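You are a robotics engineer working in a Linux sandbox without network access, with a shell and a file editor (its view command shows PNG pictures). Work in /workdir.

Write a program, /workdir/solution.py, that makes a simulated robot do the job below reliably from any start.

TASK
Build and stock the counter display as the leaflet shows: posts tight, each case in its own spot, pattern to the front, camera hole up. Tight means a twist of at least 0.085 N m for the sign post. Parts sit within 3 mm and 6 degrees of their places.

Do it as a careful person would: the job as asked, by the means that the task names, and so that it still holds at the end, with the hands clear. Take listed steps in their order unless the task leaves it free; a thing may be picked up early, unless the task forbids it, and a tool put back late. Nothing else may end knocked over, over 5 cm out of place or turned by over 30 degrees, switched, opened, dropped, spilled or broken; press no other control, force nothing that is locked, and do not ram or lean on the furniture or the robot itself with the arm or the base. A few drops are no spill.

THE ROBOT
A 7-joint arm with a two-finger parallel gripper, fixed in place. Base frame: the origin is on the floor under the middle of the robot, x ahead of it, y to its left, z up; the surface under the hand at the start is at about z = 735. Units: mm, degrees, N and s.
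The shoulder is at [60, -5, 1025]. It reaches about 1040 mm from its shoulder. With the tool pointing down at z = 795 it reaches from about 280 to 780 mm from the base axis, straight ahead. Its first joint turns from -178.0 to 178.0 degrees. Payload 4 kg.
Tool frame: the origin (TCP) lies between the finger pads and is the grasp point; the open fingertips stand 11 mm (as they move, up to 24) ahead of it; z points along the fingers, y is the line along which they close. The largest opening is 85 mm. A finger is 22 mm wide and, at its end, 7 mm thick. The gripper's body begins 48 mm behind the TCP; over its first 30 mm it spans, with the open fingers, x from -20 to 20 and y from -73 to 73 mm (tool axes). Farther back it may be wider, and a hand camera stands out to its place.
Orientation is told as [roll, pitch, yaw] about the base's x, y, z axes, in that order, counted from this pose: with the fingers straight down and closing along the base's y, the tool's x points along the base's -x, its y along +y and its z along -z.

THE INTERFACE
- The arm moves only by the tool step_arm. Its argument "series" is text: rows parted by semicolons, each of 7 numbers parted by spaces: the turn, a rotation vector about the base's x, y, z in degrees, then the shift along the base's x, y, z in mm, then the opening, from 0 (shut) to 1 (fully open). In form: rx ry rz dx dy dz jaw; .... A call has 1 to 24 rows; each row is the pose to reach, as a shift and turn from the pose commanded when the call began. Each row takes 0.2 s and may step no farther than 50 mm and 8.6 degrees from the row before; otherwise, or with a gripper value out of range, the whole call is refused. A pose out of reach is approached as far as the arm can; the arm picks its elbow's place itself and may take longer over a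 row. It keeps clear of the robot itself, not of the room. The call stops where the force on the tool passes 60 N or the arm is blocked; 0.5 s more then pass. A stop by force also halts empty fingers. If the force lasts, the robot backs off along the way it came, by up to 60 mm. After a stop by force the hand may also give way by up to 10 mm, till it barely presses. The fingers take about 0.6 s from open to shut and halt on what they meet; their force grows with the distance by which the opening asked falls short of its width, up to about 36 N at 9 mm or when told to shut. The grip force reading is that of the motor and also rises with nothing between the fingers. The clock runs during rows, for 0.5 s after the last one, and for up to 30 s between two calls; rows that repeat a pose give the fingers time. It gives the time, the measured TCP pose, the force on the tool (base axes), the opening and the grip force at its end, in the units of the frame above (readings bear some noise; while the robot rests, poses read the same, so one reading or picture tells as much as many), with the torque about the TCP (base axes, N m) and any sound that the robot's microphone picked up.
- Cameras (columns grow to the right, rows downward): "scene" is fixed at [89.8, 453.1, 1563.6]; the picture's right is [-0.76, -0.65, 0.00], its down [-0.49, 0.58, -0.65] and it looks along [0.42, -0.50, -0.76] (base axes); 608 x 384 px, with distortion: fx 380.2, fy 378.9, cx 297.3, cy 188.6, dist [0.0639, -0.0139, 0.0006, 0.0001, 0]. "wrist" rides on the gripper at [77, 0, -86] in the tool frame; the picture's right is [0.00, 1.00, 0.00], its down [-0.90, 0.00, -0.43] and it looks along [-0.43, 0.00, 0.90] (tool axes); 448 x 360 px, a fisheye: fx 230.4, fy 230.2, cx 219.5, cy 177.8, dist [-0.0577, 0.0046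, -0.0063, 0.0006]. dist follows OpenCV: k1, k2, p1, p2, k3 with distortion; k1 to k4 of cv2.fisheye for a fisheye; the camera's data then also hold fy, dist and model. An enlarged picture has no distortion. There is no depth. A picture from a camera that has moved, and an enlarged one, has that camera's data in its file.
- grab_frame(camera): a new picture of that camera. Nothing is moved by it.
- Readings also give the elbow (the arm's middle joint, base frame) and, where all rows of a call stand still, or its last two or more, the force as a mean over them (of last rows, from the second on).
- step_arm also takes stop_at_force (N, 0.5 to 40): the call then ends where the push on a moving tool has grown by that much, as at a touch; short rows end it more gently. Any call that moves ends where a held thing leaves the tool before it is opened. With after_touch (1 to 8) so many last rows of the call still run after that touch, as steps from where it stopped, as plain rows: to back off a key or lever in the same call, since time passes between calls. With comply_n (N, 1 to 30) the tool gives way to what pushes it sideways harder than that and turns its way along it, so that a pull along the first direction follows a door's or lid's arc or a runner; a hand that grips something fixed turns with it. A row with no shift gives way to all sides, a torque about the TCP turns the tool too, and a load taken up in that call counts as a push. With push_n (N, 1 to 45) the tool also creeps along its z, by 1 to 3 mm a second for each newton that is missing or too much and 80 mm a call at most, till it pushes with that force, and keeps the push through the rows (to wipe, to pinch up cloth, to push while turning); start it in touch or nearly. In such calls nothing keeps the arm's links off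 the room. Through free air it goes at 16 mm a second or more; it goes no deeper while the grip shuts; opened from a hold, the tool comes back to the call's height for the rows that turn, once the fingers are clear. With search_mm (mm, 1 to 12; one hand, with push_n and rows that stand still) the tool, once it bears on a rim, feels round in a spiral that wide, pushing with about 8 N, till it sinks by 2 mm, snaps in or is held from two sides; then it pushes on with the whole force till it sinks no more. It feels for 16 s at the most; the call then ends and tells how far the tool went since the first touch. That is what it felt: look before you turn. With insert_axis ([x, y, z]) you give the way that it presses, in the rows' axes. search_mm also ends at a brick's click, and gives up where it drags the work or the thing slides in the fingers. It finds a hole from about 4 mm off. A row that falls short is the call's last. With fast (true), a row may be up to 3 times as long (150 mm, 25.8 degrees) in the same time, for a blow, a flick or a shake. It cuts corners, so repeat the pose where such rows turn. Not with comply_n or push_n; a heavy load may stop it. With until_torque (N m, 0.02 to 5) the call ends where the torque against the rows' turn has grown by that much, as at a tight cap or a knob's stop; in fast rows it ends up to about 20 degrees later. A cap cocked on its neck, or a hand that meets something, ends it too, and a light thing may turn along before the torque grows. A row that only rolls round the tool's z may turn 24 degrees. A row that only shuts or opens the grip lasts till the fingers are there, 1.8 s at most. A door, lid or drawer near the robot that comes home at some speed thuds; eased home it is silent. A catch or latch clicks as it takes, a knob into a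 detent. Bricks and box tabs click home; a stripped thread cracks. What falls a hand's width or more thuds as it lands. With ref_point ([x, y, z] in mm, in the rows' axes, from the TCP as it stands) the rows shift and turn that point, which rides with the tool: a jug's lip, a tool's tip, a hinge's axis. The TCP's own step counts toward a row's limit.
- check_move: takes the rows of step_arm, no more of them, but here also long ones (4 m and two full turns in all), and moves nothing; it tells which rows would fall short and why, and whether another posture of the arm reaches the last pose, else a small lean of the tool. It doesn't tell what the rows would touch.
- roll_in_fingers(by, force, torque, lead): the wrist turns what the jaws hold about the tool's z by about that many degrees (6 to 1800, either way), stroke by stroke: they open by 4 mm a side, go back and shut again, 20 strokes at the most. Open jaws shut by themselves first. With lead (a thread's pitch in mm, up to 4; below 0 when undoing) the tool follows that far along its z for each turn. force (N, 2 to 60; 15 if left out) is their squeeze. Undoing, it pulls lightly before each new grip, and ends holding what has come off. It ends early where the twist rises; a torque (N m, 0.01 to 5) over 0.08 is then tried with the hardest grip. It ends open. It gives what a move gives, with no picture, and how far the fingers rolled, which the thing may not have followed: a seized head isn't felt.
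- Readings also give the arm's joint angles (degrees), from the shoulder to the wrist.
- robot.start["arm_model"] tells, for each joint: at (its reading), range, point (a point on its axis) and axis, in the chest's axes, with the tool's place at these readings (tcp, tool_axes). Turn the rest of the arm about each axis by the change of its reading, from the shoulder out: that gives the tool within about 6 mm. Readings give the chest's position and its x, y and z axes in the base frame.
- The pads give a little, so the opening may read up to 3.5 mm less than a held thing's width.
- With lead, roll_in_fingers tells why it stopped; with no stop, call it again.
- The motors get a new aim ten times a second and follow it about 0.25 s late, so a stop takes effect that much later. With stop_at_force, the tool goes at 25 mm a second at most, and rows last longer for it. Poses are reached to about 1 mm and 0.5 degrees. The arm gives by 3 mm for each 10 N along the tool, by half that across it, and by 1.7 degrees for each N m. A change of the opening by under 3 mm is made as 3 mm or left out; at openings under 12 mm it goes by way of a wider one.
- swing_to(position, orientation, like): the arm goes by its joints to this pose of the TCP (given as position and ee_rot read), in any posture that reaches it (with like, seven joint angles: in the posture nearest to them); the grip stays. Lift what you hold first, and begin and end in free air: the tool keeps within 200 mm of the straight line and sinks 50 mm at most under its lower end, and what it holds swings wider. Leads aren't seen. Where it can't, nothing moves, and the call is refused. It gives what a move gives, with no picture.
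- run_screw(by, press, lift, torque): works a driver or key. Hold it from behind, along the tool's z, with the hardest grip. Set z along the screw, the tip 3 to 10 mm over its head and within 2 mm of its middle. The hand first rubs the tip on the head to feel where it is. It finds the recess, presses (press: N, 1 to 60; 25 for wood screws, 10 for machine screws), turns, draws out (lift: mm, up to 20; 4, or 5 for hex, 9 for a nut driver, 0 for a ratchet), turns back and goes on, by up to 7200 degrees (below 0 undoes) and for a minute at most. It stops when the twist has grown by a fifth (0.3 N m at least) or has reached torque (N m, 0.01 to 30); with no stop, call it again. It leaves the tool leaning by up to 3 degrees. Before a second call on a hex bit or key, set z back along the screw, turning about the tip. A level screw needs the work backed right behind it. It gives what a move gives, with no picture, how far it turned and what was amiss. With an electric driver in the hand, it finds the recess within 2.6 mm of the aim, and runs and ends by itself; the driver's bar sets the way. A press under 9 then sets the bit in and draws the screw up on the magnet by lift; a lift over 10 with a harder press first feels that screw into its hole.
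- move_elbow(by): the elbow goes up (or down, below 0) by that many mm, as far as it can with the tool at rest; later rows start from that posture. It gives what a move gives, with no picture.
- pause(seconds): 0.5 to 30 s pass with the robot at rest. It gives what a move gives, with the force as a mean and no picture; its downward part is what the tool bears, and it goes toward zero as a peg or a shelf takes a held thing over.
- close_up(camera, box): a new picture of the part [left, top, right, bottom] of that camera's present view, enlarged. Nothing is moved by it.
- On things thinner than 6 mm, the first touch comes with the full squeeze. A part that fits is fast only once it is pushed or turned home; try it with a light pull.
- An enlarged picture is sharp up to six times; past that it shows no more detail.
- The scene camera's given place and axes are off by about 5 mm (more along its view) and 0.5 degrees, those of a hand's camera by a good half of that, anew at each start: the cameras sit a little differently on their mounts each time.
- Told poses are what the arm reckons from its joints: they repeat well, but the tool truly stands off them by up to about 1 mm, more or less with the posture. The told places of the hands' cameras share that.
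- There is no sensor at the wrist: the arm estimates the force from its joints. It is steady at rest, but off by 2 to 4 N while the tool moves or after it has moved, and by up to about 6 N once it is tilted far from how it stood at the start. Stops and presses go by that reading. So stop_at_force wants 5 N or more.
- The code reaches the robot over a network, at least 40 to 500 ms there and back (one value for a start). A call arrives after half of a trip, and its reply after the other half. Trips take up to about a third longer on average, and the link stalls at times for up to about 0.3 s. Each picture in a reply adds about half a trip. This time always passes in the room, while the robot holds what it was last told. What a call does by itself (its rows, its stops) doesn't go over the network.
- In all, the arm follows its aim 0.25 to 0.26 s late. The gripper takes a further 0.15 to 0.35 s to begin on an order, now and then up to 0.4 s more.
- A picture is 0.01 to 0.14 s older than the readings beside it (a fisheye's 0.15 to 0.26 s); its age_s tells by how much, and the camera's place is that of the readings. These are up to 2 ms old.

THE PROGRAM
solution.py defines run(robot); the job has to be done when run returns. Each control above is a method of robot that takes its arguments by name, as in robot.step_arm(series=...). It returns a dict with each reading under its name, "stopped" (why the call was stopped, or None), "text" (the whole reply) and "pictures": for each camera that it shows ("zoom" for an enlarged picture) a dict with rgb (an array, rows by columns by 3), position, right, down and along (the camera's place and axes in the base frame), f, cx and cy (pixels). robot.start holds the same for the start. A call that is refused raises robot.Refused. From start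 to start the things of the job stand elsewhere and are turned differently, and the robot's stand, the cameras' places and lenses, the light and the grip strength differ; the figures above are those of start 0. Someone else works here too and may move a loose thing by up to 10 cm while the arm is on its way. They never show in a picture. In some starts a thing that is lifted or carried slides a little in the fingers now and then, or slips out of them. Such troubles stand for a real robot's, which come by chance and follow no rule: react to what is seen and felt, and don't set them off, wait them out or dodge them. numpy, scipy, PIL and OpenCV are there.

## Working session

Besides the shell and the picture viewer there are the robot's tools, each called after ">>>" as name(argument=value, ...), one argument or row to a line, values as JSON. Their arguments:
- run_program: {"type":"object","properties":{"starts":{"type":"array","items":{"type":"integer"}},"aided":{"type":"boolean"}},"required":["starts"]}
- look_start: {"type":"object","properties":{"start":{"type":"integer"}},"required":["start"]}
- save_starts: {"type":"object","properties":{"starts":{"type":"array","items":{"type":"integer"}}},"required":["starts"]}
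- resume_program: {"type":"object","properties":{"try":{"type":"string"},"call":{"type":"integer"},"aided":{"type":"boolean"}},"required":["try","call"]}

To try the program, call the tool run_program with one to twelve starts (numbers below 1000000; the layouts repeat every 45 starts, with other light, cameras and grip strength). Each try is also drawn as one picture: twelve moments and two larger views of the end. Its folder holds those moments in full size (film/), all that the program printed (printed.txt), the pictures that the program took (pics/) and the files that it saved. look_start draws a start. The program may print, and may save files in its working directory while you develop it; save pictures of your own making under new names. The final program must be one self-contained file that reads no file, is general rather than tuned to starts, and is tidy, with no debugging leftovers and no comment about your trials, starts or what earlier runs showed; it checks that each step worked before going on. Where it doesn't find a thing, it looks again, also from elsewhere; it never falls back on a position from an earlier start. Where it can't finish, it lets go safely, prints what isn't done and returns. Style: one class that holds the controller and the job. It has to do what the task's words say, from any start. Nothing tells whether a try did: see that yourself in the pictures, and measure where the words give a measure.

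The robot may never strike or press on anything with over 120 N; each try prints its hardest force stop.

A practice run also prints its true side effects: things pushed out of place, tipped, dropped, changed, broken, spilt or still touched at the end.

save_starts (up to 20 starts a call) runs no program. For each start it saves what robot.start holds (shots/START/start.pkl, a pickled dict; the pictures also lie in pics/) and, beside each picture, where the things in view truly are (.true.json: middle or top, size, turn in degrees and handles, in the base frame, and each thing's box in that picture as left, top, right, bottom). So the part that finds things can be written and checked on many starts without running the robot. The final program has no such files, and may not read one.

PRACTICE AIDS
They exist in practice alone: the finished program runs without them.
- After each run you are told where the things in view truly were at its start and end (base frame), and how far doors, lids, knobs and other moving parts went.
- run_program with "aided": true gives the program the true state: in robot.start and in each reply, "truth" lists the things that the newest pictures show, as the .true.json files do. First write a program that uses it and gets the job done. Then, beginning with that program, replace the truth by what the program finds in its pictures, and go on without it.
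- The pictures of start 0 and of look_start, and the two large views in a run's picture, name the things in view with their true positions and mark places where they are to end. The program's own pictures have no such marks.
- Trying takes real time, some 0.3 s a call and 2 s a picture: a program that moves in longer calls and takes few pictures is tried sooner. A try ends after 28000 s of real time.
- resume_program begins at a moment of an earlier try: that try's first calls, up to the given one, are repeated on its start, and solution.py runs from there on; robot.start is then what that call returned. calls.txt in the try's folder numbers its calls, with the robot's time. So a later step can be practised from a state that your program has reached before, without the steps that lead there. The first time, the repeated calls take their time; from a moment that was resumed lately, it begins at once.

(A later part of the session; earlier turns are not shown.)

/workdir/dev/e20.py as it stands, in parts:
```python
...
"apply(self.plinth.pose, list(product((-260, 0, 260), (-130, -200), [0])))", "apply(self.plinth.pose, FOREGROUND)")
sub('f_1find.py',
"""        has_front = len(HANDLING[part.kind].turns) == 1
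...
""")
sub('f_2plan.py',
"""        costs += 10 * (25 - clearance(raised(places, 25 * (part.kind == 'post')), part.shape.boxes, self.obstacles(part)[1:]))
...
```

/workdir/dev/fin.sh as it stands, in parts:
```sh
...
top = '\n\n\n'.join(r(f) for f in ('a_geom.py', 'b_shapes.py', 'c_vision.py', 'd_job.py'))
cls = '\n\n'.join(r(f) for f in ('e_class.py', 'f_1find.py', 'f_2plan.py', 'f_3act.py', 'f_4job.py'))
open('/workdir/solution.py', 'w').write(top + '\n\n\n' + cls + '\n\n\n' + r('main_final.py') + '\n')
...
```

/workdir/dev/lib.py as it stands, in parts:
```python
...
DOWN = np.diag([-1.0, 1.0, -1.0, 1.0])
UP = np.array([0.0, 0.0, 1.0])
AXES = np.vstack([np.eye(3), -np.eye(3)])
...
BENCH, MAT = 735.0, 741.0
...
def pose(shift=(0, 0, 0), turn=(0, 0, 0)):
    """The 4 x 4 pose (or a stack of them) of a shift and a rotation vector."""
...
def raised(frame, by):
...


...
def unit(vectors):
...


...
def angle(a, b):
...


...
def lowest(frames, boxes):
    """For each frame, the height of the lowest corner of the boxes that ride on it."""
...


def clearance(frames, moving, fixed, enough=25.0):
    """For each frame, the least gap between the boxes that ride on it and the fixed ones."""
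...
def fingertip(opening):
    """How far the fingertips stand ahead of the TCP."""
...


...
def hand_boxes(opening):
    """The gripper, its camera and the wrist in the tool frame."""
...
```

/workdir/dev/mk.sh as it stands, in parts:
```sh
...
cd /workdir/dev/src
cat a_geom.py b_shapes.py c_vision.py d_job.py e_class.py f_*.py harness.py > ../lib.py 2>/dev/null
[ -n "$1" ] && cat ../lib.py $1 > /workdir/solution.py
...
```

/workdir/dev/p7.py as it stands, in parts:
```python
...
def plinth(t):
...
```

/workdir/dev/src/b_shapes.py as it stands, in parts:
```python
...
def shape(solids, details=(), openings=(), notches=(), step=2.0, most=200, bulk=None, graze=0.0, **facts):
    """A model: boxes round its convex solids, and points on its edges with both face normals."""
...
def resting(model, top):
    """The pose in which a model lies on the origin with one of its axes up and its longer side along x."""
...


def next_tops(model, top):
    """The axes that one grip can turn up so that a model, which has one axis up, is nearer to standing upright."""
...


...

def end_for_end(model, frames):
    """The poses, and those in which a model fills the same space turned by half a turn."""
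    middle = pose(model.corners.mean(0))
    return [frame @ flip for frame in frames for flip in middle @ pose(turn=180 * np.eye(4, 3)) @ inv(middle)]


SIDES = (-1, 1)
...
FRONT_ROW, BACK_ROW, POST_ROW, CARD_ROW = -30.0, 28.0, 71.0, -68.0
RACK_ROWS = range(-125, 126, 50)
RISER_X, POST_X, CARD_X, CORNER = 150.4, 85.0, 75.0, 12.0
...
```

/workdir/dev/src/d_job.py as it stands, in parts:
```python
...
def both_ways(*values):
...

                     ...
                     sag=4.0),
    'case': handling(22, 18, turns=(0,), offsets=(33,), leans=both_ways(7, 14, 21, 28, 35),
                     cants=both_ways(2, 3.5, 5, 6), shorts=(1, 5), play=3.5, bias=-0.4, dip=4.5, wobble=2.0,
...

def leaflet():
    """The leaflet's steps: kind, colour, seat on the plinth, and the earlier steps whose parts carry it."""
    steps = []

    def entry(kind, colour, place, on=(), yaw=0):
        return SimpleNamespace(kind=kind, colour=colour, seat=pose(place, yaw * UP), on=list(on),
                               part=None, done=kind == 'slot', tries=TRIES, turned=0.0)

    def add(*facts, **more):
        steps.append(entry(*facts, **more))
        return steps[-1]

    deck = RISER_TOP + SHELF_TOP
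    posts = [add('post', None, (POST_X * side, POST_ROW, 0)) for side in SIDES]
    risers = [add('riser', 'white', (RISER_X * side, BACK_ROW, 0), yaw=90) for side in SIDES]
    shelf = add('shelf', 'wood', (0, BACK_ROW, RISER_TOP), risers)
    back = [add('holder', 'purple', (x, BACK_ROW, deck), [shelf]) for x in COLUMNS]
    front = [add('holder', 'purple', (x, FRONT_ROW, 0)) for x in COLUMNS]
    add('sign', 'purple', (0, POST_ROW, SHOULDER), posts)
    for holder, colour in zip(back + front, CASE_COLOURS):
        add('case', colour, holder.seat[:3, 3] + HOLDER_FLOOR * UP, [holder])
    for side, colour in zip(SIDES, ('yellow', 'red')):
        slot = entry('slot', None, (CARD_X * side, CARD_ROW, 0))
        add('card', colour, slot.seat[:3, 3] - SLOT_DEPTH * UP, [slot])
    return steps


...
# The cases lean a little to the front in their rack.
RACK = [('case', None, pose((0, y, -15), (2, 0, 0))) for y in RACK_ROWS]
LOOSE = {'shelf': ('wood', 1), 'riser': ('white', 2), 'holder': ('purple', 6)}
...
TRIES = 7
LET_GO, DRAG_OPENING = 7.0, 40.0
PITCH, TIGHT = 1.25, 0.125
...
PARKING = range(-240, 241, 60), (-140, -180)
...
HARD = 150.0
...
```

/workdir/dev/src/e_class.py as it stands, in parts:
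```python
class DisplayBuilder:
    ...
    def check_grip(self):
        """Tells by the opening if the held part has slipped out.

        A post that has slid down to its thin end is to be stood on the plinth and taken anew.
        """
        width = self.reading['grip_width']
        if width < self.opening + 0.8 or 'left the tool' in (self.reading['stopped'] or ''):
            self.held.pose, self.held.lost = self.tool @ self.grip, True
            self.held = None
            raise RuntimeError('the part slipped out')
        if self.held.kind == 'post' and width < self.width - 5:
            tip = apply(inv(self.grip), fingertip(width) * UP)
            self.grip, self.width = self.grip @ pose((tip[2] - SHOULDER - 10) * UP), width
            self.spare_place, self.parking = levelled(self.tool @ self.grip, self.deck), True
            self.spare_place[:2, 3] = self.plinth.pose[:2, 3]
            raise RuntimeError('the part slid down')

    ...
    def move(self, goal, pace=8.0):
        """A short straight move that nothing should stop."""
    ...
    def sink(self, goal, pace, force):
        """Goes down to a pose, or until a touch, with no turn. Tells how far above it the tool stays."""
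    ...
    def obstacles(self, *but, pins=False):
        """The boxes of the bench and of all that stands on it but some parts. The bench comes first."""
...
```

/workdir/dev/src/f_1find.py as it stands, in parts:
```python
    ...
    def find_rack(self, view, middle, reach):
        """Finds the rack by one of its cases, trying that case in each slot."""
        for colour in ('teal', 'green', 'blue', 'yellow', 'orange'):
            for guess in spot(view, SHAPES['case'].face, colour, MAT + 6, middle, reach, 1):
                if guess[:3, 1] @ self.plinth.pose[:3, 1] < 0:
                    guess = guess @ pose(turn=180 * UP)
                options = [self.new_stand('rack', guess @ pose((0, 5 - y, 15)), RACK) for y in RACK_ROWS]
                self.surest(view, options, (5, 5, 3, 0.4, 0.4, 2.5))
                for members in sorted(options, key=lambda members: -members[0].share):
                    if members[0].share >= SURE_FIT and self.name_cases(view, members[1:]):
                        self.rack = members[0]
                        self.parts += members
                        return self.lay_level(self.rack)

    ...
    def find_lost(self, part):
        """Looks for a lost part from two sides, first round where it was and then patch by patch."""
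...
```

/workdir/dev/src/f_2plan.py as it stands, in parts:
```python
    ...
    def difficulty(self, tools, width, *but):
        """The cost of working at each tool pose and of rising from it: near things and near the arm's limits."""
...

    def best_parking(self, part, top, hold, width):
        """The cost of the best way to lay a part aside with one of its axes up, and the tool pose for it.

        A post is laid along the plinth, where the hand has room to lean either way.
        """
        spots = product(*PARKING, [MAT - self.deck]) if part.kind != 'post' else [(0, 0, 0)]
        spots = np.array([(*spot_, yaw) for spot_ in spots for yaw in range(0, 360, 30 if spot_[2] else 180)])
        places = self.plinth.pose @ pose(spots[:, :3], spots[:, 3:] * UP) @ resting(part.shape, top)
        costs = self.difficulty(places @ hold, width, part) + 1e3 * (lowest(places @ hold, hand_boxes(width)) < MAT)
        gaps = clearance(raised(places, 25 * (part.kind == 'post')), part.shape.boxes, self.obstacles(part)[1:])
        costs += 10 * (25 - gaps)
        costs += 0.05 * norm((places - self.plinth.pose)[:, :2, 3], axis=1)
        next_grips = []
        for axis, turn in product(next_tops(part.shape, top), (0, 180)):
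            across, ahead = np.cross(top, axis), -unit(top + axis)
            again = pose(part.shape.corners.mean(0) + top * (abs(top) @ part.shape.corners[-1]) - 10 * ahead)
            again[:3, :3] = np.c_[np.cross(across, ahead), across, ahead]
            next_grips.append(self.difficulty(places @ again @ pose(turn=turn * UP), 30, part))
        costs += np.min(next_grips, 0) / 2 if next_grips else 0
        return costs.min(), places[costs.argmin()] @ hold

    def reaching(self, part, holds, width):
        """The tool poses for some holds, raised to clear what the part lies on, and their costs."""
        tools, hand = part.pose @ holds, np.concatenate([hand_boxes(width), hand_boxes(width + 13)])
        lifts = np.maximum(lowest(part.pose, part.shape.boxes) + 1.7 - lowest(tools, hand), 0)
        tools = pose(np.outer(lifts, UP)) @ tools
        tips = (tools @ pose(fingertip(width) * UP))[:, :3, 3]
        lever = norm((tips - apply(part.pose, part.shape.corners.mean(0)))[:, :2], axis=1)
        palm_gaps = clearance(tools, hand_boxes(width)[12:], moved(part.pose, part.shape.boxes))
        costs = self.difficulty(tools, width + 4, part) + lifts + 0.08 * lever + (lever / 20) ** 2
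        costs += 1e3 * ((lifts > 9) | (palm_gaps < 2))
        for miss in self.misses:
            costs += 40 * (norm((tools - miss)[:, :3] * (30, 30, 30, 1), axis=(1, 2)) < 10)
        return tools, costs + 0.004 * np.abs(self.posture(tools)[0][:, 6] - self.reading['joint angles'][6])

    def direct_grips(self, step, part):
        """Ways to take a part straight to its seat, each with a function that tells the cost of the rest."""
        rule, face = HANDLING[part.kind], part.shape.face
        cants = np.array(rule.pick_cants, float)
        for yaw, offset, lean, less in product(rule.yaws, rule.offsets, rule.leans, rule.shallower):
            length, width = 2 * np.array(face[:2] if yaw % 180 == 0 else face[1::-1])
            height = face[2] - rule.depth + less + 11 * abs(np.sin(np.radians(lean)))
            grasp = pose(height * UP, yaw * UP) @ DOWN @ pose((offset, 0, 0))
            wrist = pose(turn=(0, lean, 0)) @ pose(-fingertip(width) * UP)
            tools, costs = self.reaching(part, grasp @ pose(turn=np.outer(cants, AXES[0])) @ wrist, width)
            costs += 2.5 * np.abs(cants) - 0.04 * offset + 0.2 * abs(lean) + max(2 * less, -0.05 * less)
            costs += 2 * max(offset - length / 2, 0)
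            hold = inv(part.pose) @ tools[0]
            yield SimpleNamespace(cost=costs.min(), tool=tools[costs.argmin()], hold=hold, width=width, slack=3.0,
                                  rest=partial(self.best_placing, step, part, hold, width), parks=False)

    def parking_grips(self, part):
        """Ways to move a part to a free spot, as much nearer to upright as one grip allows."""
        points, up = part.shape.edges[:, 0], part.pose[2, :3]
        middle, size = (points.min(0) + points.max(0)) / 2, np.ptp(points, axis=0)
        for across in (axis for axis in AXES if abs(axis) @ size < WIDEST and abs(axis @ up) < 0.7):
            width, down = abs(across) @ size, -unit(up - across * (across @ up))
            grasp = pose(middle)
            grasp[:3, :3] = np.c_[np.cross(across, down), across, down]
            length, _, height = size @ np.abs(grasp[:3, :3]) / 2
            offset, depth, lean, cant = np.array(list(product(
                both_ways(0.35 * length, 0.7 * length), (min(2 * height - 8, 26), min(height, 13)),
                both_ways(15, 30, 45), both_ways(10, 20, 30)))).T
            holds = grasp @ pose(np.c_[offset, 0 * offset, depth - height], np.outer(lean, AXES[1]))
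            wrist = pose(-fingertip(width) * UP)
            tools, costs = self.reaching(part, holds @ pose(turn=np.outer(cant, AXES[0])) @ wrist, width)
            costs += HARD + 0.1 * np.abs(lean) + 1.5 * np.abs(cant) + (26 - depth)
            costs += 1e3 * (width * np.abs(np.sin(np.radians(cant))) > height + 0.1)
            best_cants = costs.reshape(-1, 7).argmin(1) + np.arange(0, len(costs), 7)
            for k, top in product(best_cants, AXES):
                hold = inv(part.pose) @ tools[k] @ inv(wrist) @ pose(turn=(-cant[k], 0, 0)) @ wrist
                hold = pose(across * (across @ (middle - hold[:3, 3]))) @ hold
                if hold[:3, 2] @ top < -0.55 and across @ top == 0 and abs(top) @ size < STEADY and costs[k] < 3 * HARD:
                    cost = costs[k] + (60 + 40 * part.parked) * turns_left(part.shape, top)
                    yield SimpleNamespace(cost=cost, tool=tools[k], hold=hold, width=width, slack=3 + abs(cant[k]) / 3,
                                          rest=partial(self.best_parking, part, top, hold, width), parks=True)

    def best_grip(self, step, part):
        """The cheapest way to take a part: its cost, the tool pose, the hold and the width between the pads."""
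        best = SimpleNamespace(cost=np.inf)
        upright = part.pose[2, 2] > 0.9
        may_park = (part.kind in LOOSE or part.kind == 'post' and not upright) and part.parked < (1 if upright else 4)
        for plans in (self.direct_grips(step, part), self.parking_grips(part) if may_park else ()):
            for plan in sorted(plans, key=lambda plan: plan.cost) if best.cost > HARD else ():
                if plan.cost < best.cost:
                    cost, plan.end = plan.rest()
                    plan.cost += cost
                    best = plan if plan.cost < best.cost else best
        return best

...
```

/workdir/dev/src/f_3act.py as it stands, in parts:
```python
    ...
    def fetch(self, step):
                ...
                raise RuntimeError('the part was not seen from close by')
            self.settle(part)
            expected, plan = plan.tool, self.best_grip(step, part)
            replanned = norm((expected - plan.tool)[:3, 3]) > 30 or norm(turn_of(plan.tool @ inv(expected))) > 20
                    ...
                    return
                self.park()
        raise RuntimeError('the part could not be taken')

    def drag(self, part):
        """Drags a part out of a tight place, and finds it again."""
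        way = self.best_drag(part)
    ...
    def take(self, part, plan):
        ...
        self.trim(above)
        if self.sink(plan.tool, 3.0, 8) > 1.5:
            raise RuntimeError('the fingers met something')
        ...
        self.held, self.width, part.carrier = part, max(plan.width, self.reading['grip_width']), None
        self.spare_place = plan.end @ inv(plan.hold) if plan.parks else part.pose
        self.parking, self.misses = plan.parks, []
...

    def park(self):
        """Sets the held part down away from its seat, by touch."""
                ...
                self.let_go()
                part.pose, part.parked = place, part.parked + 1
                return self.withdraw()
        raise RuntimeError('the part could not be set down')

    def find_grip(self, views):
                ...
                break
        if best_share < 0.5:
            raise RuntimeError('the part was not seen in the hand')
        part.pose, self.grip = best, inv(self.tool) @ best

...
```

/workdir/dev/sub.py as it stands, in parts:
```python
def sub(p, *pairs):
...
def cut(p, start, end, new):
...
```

View /workdir/tmp/m.png

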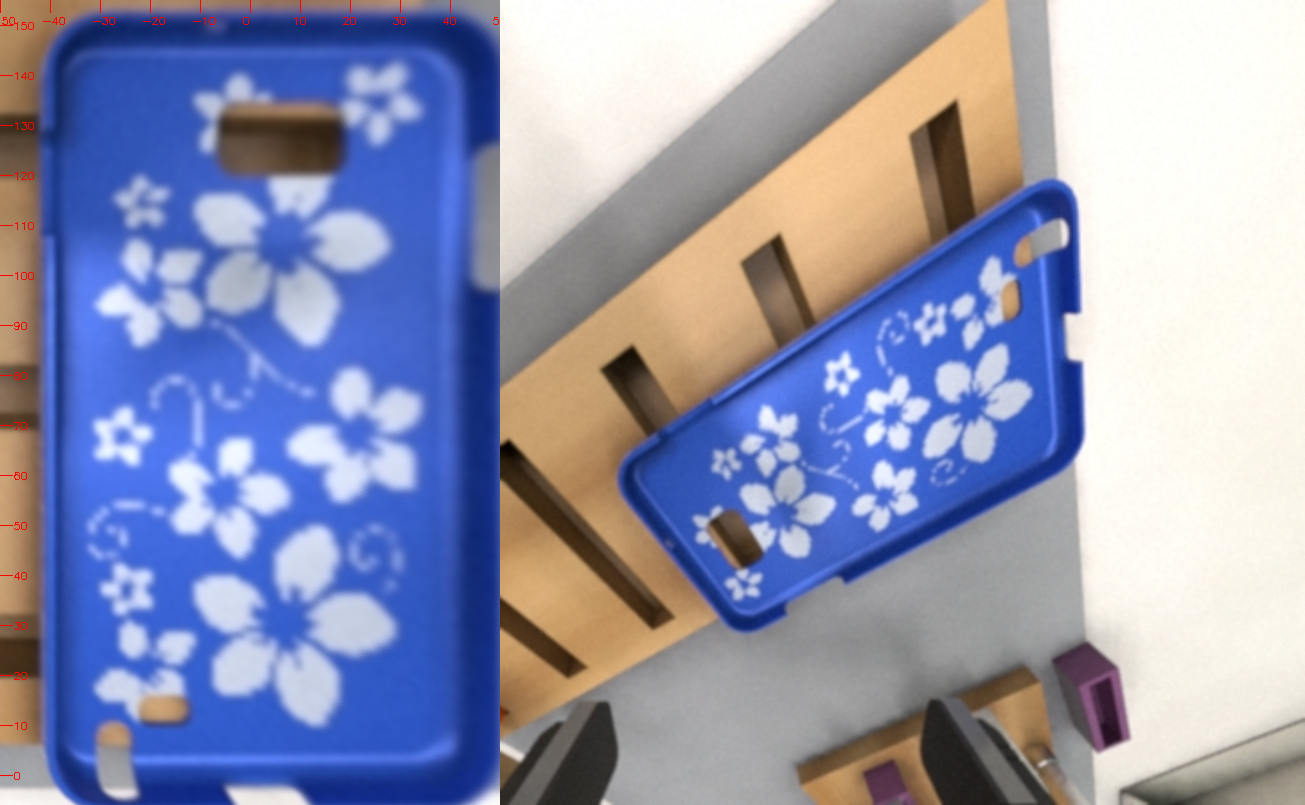

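```bash
cd /workdir/dev; cat > p15a.py <<'E'
from sub import *
sub('d_job.py',
"offsets=(33,), leans=both_ways(7, 14, 21, 28, 35),", "offsets=(33,), leans=(*both_ways(7), -14, -21, -28, -35),",
'''def leaflet():''', '''def pinches(*ribs):
    """Holds by the very tips of the fingers on a part that lies flat, each with the width between the pads.

    A rib is given by the place for the lowest corner of the fingers, its width, the side (-1 for the front) that has
    to be up, and the yaw of the hand, which is 90 if it closes along the part's x.
    """
    return [(pose(place, (-90 * side, 0, 0)) @ pose(turn=(yaw + turn) * UP) @ DOWN @ pose(turn=(0, lean, 0))
             @ pose((11 * np.sign(lean), 0, -fingertip(width))), width)
            for place, width, side, yaw in ribs for turn in (0, 180) for lean in (*both_ways(20, 30, 40), 50)]


# A card is pinched by its edges, the sign by a socket or its edges, a case by a wall or beside its camera hole.
PINCHES = {
    'card': pinches(*(((0, 0, z), 60, side, 90) for side in SIDES for z in (38, 23, 10)),
                    *(((x, 0, 23), 46, side, 0) for side in SIDES for x in (-14, 14))),
    'sign': pinches(*(((POST_X * end, 4 * side, 22), 14, side, 90) for side in SIDES for end in SIDES),
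                    *(((x, -4 * side, 25), 50, side, 0) for side in SIDES for x in (-30, 0, 30))),
    'case': pinches(*(((41.6 * end, -2, z), 2.2, 1, 90) for end in SIDES for z in (88, 45)),
                    ((29.8, -0.5, 127.2), 25.7, -1, 90)),
}


def leaflet():''',
"RACK = [('case', None, pose((0, y, -15), (2, 0, 0))) for y in RACK_ROWS]",
"RACK = [('case', None, pose((0, y, -RACK_DEPTH), (2, 0, 0))) for y in RACK_ROWS]",
"LET_GO, DRAG_OPENING = 7.0, 40.0", "LET_GO, DRAG_OPENING, TOUCH_DOWN = 7.0, 40.0, 4.0",
)
sub('b_shapes.py', "RACK_ROWS = range(-125, 126, 50)", "RACK_ROWS, RACK_DEPTH = range(-125, 126, 50), 15.0")
sub('f_1find.py', "guess @ pose((0, 5 - y, 15))", "guess @ pose((0, 5 - y, RACK_DEPTH))")

cut('f_2plan.py', '    def best_parking(', '    def reaching(', '''    def spare_places(self, part, top):
        """The poses in which a part can be left with one of its axes up, and how far each is from other things.

        A post is laid along the plinth, where the hand has room to lean either way. A case stands in a slot of the
        rack, and a card leans in one. All else is left on the mat.
        """
        if part.kind in ('case', 'card') and top[2] == 1:
            tilts = (0,) if part.kind == 'case' else (-20, 20)
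            middle = pose(-RACK_DEPTH / 2 * UP)
            places = [self.rack.pose @ pose((0, y, 0), yaw * UP) @ middle @ pose(turn=(tilt, 0, 0)) @ middle
                      for y, yaw, tilt in product(RACK_ROWS, (0, 180), tilts)]
            above = RACK_DEPTH + 25
        else:
            spots = product(*PARKING, [MAT - self.deck]) if part.kind != 'post' else [(0, 0, 0)]
            places = [self.plinth.pose @ pose(spot_, yaw * UP) @ resting(part.shape, top)
                      for spot_ in spots for yaw in range(0, 360, 30 if spot_[2] else 180)]
            above = 25 * (part.kind == 'post')
        places = np.array(places)
        return places, clearance(raised(places, above), part.shape.boxes, self.obstacles(part)[1:])

    def best_parking(self, part, top, hold, width, next_holds):
        """The cost of the best way to leave a part with one of its axes up for a next grip, and its pose there."""
        places, gaps = self.spare_places(part, top)
        costs = self.difficulty(places @ hold, width, part) + 1e3 * (lowest(places @ hold, hand_boxes(width)) < MAT)
        costs += 10 * (25 - gaps) + 1e3 * (gaps < 0) + 0.05 * norm((places - self.plinth.pose)[:, :2, 3], axis=1)
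        if next_holds:
            costs += np.min([self.difficulty(places @ again, wide, part) for again, wide in next_holds], 0) / 2
        return costs.min(), places[costs.argmin()]

''')
sub('f_2plan.py',
"costs += 1e3 * ((lifts > 9) | (palm_gaps < 2))", "costs += 1e3 * ((lifts > min(9, 2 * part.shape.face[1])) | (palm_gaps < 2))",
"rest=partial(self.best_placing, step, part, hold, width), parks=False)", "rest=partial(self.best_placing, step, part, hold, width), parks=False, deeper=0.0)",
'''                    yield SimpleNamespace(cost=cost, tool=tools[k], hold=hold, width=width, slack=3 + abs(cant[k]) / 3,
                                          rest=partial(self.best_parking, part, top, hold, width), parks=True)
''', '''                    rest = partial(self.best_parking, part, top, hold, width, turning_holds(part.shape, top))
                    yield SimpleNamespace(cost=cost, tool=tools[k], hold=hold, width=width, slack=3 + abs(cant[k]) / 3,
                                          rest=rest, parks=True, deeper=0.0)

    def pinching_grips(self, part):
        """Ways to stand up a part that lies flat, or else to lay it where there is room for that."""
        top = AXES[1] * np.sign(part.pose[2, 1])
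        plans = []
        for hold, width in PINCHES[part.kind]:
            if hold[:3, 2] @ top < 0:
                tools, costs = self.reaching(part, hold[None], width)
                plans.append(SimpleNamespace(cost=HARD + costs[0], tool=tools[0], hold=inv(part.pose) @ tools[0],
                                             width=width, slack=3.0, parks=True, deeper=TOUCH_DOWN, planned=hold))
        raising = [(self.best_parking(part, UP, plan.planned, plan.width, ())[0], plan)
                   for plan in plans if plan.planned[2, 2] < -0.3]
        next_holds = [(plan.planned, plan.width) for cost, plan in sorted(raising, key=lambda pair: pair[0])[:4]]
        for plan in plans:
            if plan.planned[2, 2] < -0.3:
                yield SimpleNamespace(**vars(plan), rest=partial(self.best_parking, part, UP, plan.hold, plan.width, ()))
        for plan in sorted(plans, key=lambda plan: plan.cost + angle(plan.hold[:3, 2], -top) / 2)[:4]:
            plan.cost += 60 + 40 * part.parked + angle(plan.hold[:3, 2], -top) / 2
            yield SimpleNamespace(**vars(plan), rest=partial(self.best_parking, part, top, plan.hold, plan.width,
                                                             next_holds))
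''',
'''        for plans in (self.direct_grips(step, part), self.parking_grips(part) if may_park else ()):
''', '''        flat = part.kind in PINCHES and part.pose[2, 2] < 0.8
        detours = self.pinching_grips(part) if flat else self.parking_grips(part) if may_park else ()
        for plans in (self.direct_grips(step, part), detours):
''')
sub('b_shapes.py', '''def end_for_end(''', '''def turning_holds(model, top):
    """Holds by which a model, which has one axis up, can be turned nearer to upright. Each has a rough opening."""
    holds = []
    for axis, turn in product(next_tops(model, top), (0, 180)):
        across, ahead = np.cross(top, axis), -unit(top + axis)
        hold = pose(model.corners.mean(0) + top * (abs(top) @ model.corners[-1]) - 10 * ahead)
        hold[:3, :3] = np.c_[np.cross(across, ahead), across, ahead]
        holds.append((hold @ pose(turn=turn * UP), 30))
    return holds


def end_for_end(''')
sub('f_3act.py',
"        if self.sink(plan.tool, 3.0, 8) > 1.5:", "        if self.sink(raised(plan.tool, -plan.deeper), 3.0, 8) > 1.5 + 1.5 * plan.deeper:",
"self.spare_place = plan.end @ inv(plan.hold) if plan.parks else part.pose", "self.spare_place = plan.end if plan.parks else part.pose",
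'''                self.park()
        raise RuntimeError('the part could not be taken')''', '''                self.park()
                if part.kind in PINCHES:
                    part.lost = True
                    self.find_lost(part)
        raise RuntimeError('the part could not be taken')''',
'''                part.pose, part.parked = place, part.parked + 1
''', '''                part.pose, part.parked = place, part.parked + 1
                self.move(self.tool @ pose(-18 * UP), 3.0)
''',
'''        if best_share < 0.5:
''', '''        if best_share < 0.5:
            part.pose, self.parking = known, self.parking or part.kind in LOOSE
''')
sub('e_class.py', "if width < self.opening + 0.8 or 'left the tool'", "if width < self.opening + 0.8 < self.width - 2 * (self.opening == 0) or 'left the tool'")
E
python p15a.py; ./mk.sh main_all.py; sed -n 1,200p t52.py; grep -n "grip_width\|taken width" ../runs/057_start111/log.txt | head -30 | cut -c1-60
```

```text
from off import *
quiet()
def sweep(yaw, u, v):
    b = last_state('052_start25', 45)
    new = pose(turn=(yaw + 90) * UP) @ pose((u, v, b.deck), -90 * UP)
    change = new @ inv(b.plinth.pose)
    for p in b.parts: p.pose = change @ p.pose
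    b.keep_out[2:] = list(moved(change, np.array(b.keep_out[2:])))
    out = []
    for k, step in enumerate(b.steps):
        plans = [(b.best_grip(step, p), p) for p in b.candidates(step)[:3]]
        plan, part = min(plans, key=lambda q: q[0].cost)
        if plan.cost > 150: out.append('%d:%s %.0f%s' % (k, step.kind, plan.cost, 'P' * plan.parks))
        if step.kind == 'post':
            t = tool_pose((*apply(b.seat(step), (SHOULDER - 32 + fingertip(14)) * UP), 0, 0, 180))
            r = norm(t[:3, 3] + WRIST * UP - b.shoulder)
            if r > 720: out.append('%d:screw reach %.0f' % (k, r))
        step.part = part; part.pose = b.seat(step); part.carrier = b.plinth; step.done = True
    print(yaw, u, v, out, flush=True)
for a in sys.argv[1:]: sweep(*map(float, a.split(',')))
137:  taken width 14.0 force [-1.0, 0.5, -2.1] [-22.4, 31.4,
158:  taken width 14.0 force [-0.5, -0.3, 0.2] [-16.5, 35.7,
174:  taken width 13.7 force [-1.1, -1.3, -1.7] [5.3, 16.2, 
286:  taken width 46.0 force [1.9, -0.6, -1.5] [-25.9, 23.2,
303:  taken width 46.0 force [-0.5, -0.7, -2.3] [-51.4, 24.4
321:  taken width 46.0 force [0.1, 0.5, -2.6] [30.6, 23.9, 2
344:  taken width 24.2 force [-0.6, -0.1, -3.2] [23.1, 57.3,
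365:  taken width 24.2 force [0.4, -0.5, -1.7] [31.1, 26.8, 
386:  taken width 24.2 force [0.1, -0.2, -0.3] [33.7, 27.9, 
450:  taken width 24.2 force [1.7, -0.2, -1.3] [35.4, 36.9, 
467:  taken width 24.2 force [0.2, -0.8, -1.1] [51.8, 34.3, 
484:  taken width 24.2 force [-1.7, -3.0, -1.2] [14.3, 45.9,
501:  taken width 4.7 force [0.7, 0.7, -2.0] [-33.7, 44.5, 1
519:  taken width 11.7 force [-0.3, -0.5, 1.4] [37.1, 40.4, 
539:  taken width 11.7 force [-0.6, -0.5, -0.9] [62.5, 20.0,
567:  taken width 11.7 force [0.8, 0.2, -1.9] [53.4, 38.9, 2
587:  taken width 11.7 force [0.9, 0.6, -2.1] [48.9, 41.8, -
607:  taken width 11.7 force [0.6, -1.0, -0.7] [42.5, 43.2, 
631:  taken width 11.7 force [1.3, -0.9, -0.4] [43.3, 19.5, 
651:  taken width 60.1 force [0.9, -1.6, -0.5] [-24.0, 28.1,
672:  taken width 60.1 force [1.3, 0.0, -2.1] [-21.4, 31.1, 
```

```bash
cd /workdir; ls dev dev/src; wc -l dev/src/*.py dev/solution_v055.py; cat dev/mk.sh dev/fin.sh
```

```text
dev:
__pycache__
e1.py
e10.py
e11.py
e12.py
e13.py
e14.py
e15.py
e16.py
e17.py
e18.py
e19.py
e2.py
e20.py
e3.py
e4.py
e5.py
e6.py
e7.py
e8.py
e9.py
ef.py
ex.py
fin.sh
go.sh
he0.pkl
kin.py
lg.sh
lib.py
m1.py
m2.py
m3.py
m4.py
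m5.py
mk.sh
mont.py
off.py
p1.py
p15a.py
p2.py
p3.py
p4.py
p5.py
p6.py
p7.py
p8.py
solution_v055.py
src
src_bak13
src_bak14
src_bak15
sub.py
t1.py
t10.py
t11.py
t12.py
t13.py
t14.py
t15.py
t16.py
t17.py
t18.py
t19.py
t2.py
t20.py
t21.py
t22.py
t23.py
t24.py
t25.py
t26.py
t27.py
t28.py
t29.py
t3.py
t30.py
t31.py
t32.py
t33.py
t34.py
t35.py
t36.py
t37.py
t38.py
t39.py
t4.py
t40.py
t41.py
t42.py
t43.py
t44.py
t45.py
t46.py
t47.py
t48.py
t49.py
t5.py
t50.py
t51.py
t52.py
t53.py
t54.py
t55.py
t6.py
t60.py
t61.py
t62.py
t63.py
t7.py
t8.py
t9.py
tmp47.txt
tools.py

dev/src:
a_geom.py
b_shapes.py
c_vision.py
d_job.py
e_class.py
f_1find.py
f_2plan.py
f_3act.py
f_4job.py
harness.py
main_all.py
main_collect.py
main_drop.py
main_final.py
main_photo.py
main_post.py
main_post2.py
main_prep.py
main_probe.py
main_res.py
main_sel.py
main_steps.py
main_trim.py
main_win.py
main_win2.py
main_x.py
   167 dev/src/a_geom.py
   159 dev/src/b_shapes.py
   195 dev/src/c_vision.py
   126 dev/src/d_job.py
   388 dev/src/e_class.py
   275 dev/src/f_1find.py
   211 dev/src/f_2plan.py
   339 dev/src/f_3act.py
   100 dev/src/f_4job.py
   191 dev/src/harness.py
    10 dev/src/main_all.py
    17 dev/src/main_collect.py
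    15 dev/src/main_drop.py
     4 dev/src/main_final.py
    23 dev/src/main_photo.py
    16 dev/src/main_post.py
    34 dev/src/main_post2.py
     6 dev/src/main_prep.py
    36 dev/src/main_probe.py
    14 dev/src/main_res.py
    13 dev/src/main_sel.py
    13 dev/src/main_steps.py
    28 dev/src/main_trim.py
    27 dev/src/main_win.py
    46 dev/src/main_win2.py
    21 dev/src/main_x.py
  1898 dev/solution_v055.py
  4372 total
#!/bin/sh
# usage: mk.sh main.py  -> solution.py
cd /workdir/dev/src
cat a_geom.py b_shapes.py c_vision.py d_job.py e_class.py f_*.py harness.py > ../lib.py 2>/dev/null
[ -n "$1" ] && cat ../lib.py $1 > /workdir/solution.py
python -c "import ast;ast.parse(open('/workdir/solution.py').read())"
#!/bin/bash
cd /workdir/dev/src
python - <<'P'
r = lambda f: open(f).read().strip('\n')
top = '\n\n\n'.join(r(f) for f in ('a_geom.py', 'b_shapes.py', 'c_vision.py', 'd_job.py'))
cls = '\n\n'.join(r(f) for f in ('e_class.py', 'f_1find.py', 'f_2plan.py', 'f_3act.py', 'f_4job.py'))
open('/workdir/solution.py', 'w').write(top + '\n\n\n' + cls + '\n\n\n' + r('main_final.py') + '\n')
P
```

```bash
cd /workdir; cat dev/p15a.py
```

```text
from sub import *
sub('d_job.py',
"offsets=(33,), leans=both_ways(7, 14, 21, 28, 35),", "offsets=(33,), leans=(*both_ways(7), -14, -21, -28, -35),",
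'''def leaflet():''', '''def pinches(*ribs):
    """Holds by the very tips of the fingers on a part that lies flat, each with the width between the pads.

    A rib is given by the place for the lowest corner of the fingers, its width, the side (-1 for the front) that has
    to be up, and the yaw of the hand, which is 90 if it closes along the part's x.
    """
    return [(pose(place, (-90 * side, 0, 0)) @ pose(turn=(yaw + turn) * UP) @ DOWN @ pose(turn=(0, lean, 0))
             @ pose((11 * np.sign(lean), 0, -fingertip(width))), width)
            for place, width, side, yaw in ribs for turn in (0, 180) for lean in (*both_ways(20, 30, 40), 50)]


# A card is pinched by its edges, the sign by a socket or its edges, a case by a wall or beside its camera hole.
PINCHES = {
    'card': pinches(*(((0, 0, z), 60, side, 90) for side in SIDES for z in (38, 23, 10)),
                    *(((x, 0, 23), 46, side, 0) for side in SIDES for x in (-14, 14))),
    'sign': pinches(*(((POST_X * end, 4 * side, 22), 14, side, 90) for side in SIDES for end in SIDES),
                    *(((x, -4 * side, 25), 50, side, 0) for side in SIDES for x in (-30, 0, 30))),
    'case': pinches(*(((41.6 * end, -2, z), 2.2, 1, 90) for end in SIDES for z in (88, 45)),
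                    ((29.8, -0.5, 127.2), 25.7, -1, 90)),
}


def leaflet():''',
"RACK = [('case', None, pose((0, y, -15), (2, 0, 0))) for y in RACK_ROWS]",
"RACK = [('case', None, pose((0, y, -RACK_DEPTH), (2, 0, 0))) for y in RACK_ROWS]",
"LET_GO, DRAG_OPENING = 7.0, 40.0", "LET_GO, DRAG_OPENING, TOUCH_DOWN = 7.0, 40.0, 4.0",
)
sub('b_shapes.py', "RACK_ROWS = range(-125, 126, 50)", "RACK_ROWS, RACK_DEPTH = range(-125, 126, 50), 15.0")
sub('f_1find.py', "guess @ pose((0, 5 - y, 15))", "guess @ pose((0, 5 - y, RACK_DEPTH))")

cut('f_2plan.py', '    def best_parking(', '    def reaching(', '''    def spare_places(self, part, top):
        """The poses in which a part can be left with one of its axes up, and how far each is from other things.

        A post is laid along the plinth, where the hand has room to lean either way. A case stands in a slot of the
        rack, and a card leans in one. All else is left on the mat.
        """
        if part.kind in ('case', 'card') and top[2] == 1:
            tilts = (0,) if part.kind == 'case' else (-20, 20)
            middle = pose(-RACK_DEPTH / 2 * UP)
            places = [self.rack.pose @ pose((0, y, 0), yaw * UP) @ middle @ pose(turn=(tilt, 0, 0)) @ middle
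                      for y, yaw, tilt in product(RACK_ROWS, (0, 180), tilts)]
            above = RACK_DEPTH + 25
        else:
            spots = product(*PARKING, [MAT - self.deck]) if part.kind != 'post' else [(0, 0, 0)]
            places = [self.plinth.pose @ pose(spot_, yaw * UP) @ resting(part.shape, top)
                      for spot_ in spots for yaw in range(0, 360, 30 if spot_[2] else 180)]
            above = 25 * (part.kind == 'post')
        places = np.array(places)
        return places, clearance(raised(places, above), part.shape.boxes, self.obstacles(part)[1:])

    def best_parking(self, part, top, hold, width, next_holds):
        """The cost of the best way to leave a part with one of its axes up for a next grip, and its pose there."""
        places, gaps = self.spare_places(part, top)
        costs = self.difficulty(places @ hold, width, part) + 1e3 * (lowest(places @ hold, hand_boxes(width)) < MAT)
        costs += 10 * (25 - gaps) + 1e3 * (gaps < 0) + 0.05 * norm((places - self.plinth.pose)[:, :2, 3], axis=1)
        if next_holds:
            costs += np.min([self.difficulty(places @ again, wide, part) for again, wide in next_holds], 0) / 2
        return costs.min(), places[costs.argmin()]

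''')
sub('f_2plan.py',
"costs += 1e3 * ((lifts > 9) | (palm_gaps < 2))", "costs += 1e3 * ((lifts > min(9, 2 * part.shape.face[1])) | (palm_gaps < 2))",
"rest=partial(self.best_placing, step, part, hold, width), parks=False)", "rest=partial(self.best_placing, step, part, hold, width), parks=False, deeper=0.0)",
'''                    yield SimpleNamespace(cost=cost, tool=tools[k], hold=hold, width=width, slack=3 + abs(cant[k]) / 3,
                                          rest=partial(self.best_parking, part, top, hold, width), parks=True)
''', '''                    rest = partial(self.best_parking, part, top, hold, width, turning_holds(part.shape, top))
                    yield SimpleNamespace(cost=cost, tool=tools[k], hold=hold, width=width, slack=3 + abs(cant[k]) / 3,
                                          rest=rest, parks=True, deeper=0.0)

    def pinching_grips(self, part):
        """Ways to stand up a part that lies flat, or else to lay it where there is room for that."""
        top = AXES[1] * np.sign(part.pose[2, 1])
        plans = []
        for hold, width in PINCHES[part.kind]:
            if hold[:3, 2] @ top < 0:
                tools, costs = self.reaching(part, hold[None], width)
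                plans.append(SimpleNamespace(cost=HARD + costs[0], tool=tools[0], hold=inv(part.pose) @ tools[0],
                                             width=width, slack=3.0, parks=True, deeper=TOUCH_DOWN, planned=hold))
        raising = [(self.best_parking(part, UP, plan.planned, plan.width, ())[0], plan)
                   for plan in plans if plan.planned[2, 2] < -0.3]
        next_holds = [(plan.planned, plan.width) for cost, plan in sorted(raising, key=lambda pair: pair[0])[:4]]
        for plan in plans:
            if plan.planned[2, 2] < -0.3:
                yield SimpleNamespace(**vars(plan), rest=partial(self.best_parking, part, UP, plan.hold, plan.width, ()))
        for plan in sorted(plans, key=lambda plan: plan.cost + angle(plan.hold[:3, 2], -top) / 2)[:4]:
            plan.cost += 60 + 40 * part.parked + angle(plan.hold[:3, 2], -top) / 2
            yield SimpleNamespace(**vars(plan), rest=partial(self.best_parking, part, top, plan.hold, plan.width,
                                                             next_holds))
''',
'''        for plans in (self.direct_grips(step, part), self.parking_grips(part) if may_park else ()):
''', '''        flat = part.kind in PINCHES and part.pose[2, 2] < 0.8
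        detours = self.pinching_grips(part) if flat else self.parking_grips(part) if may_park else ()
        for plans in (self.direct_grips(step, part), detours):
''')
sub('b_shapes.py', '''def end_for_end(''', '''def turning_holds(model, top):
    """Holds by which a model, which has one axis up, can be turned nearer to upright. Each has a rough opening."""
    holds = []
    for axis, turn in product(next_tops(model, top), (0, 180)):
        across, ahead = np.cross(top, axis), -unit(top + axis)
        hold = pose(model.corners.mean(0) + top * (abs(top) @ model.corners[-1]) - 10 * ahead)
        hold[:3, :3] = np.c_[np.cross(across, ahead), across, ahead]
        holds.append((hold @ pose(turn=turn * UP), 30))
    return holds


def end_for_end(''')
sub('f_3act.py',
"        if self.sink(plan.tool, 3.0, 8) > 1.5:", "        if self.sink(raised(plan.tool, -plan.deeper), 3.0, 8) > 1.5 + 1.5 * plan.deeper:",
"self.spare_place = plan.end @ inv(plan.hold) if plan.parks else part.pose", "self.spare_place = plan.end if plan.parks else part.pose",
'''                self.park()
        raise RuntimeError('the part could not be taken')''', '''                self.park()
                if part.kind in PINCHES:
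                    part.lost = True
                    self.find_lost(part)
        raise RuntimeError('the part could not be taken')''',
'''                part.pose, part.parked = place, part.parked + 1
''', '''                part.pose, part.parked = place, part.parked + 1
                self.move(self.tool @ pose(-18 * UP), 3.0)
''',
'''        if best_share < 0.5:
''', '''        if best_share < 0.5:
            part.pose, self.parking = known, self.parking or part.kind in LOOSE
''')
sub('e_class.py', "if width < self.opening + 0.8 or 'left the tool'", "if width < self.opening + 0.8 < self.width - 2 * (self.opening == 0) or 'left the tool'")
```

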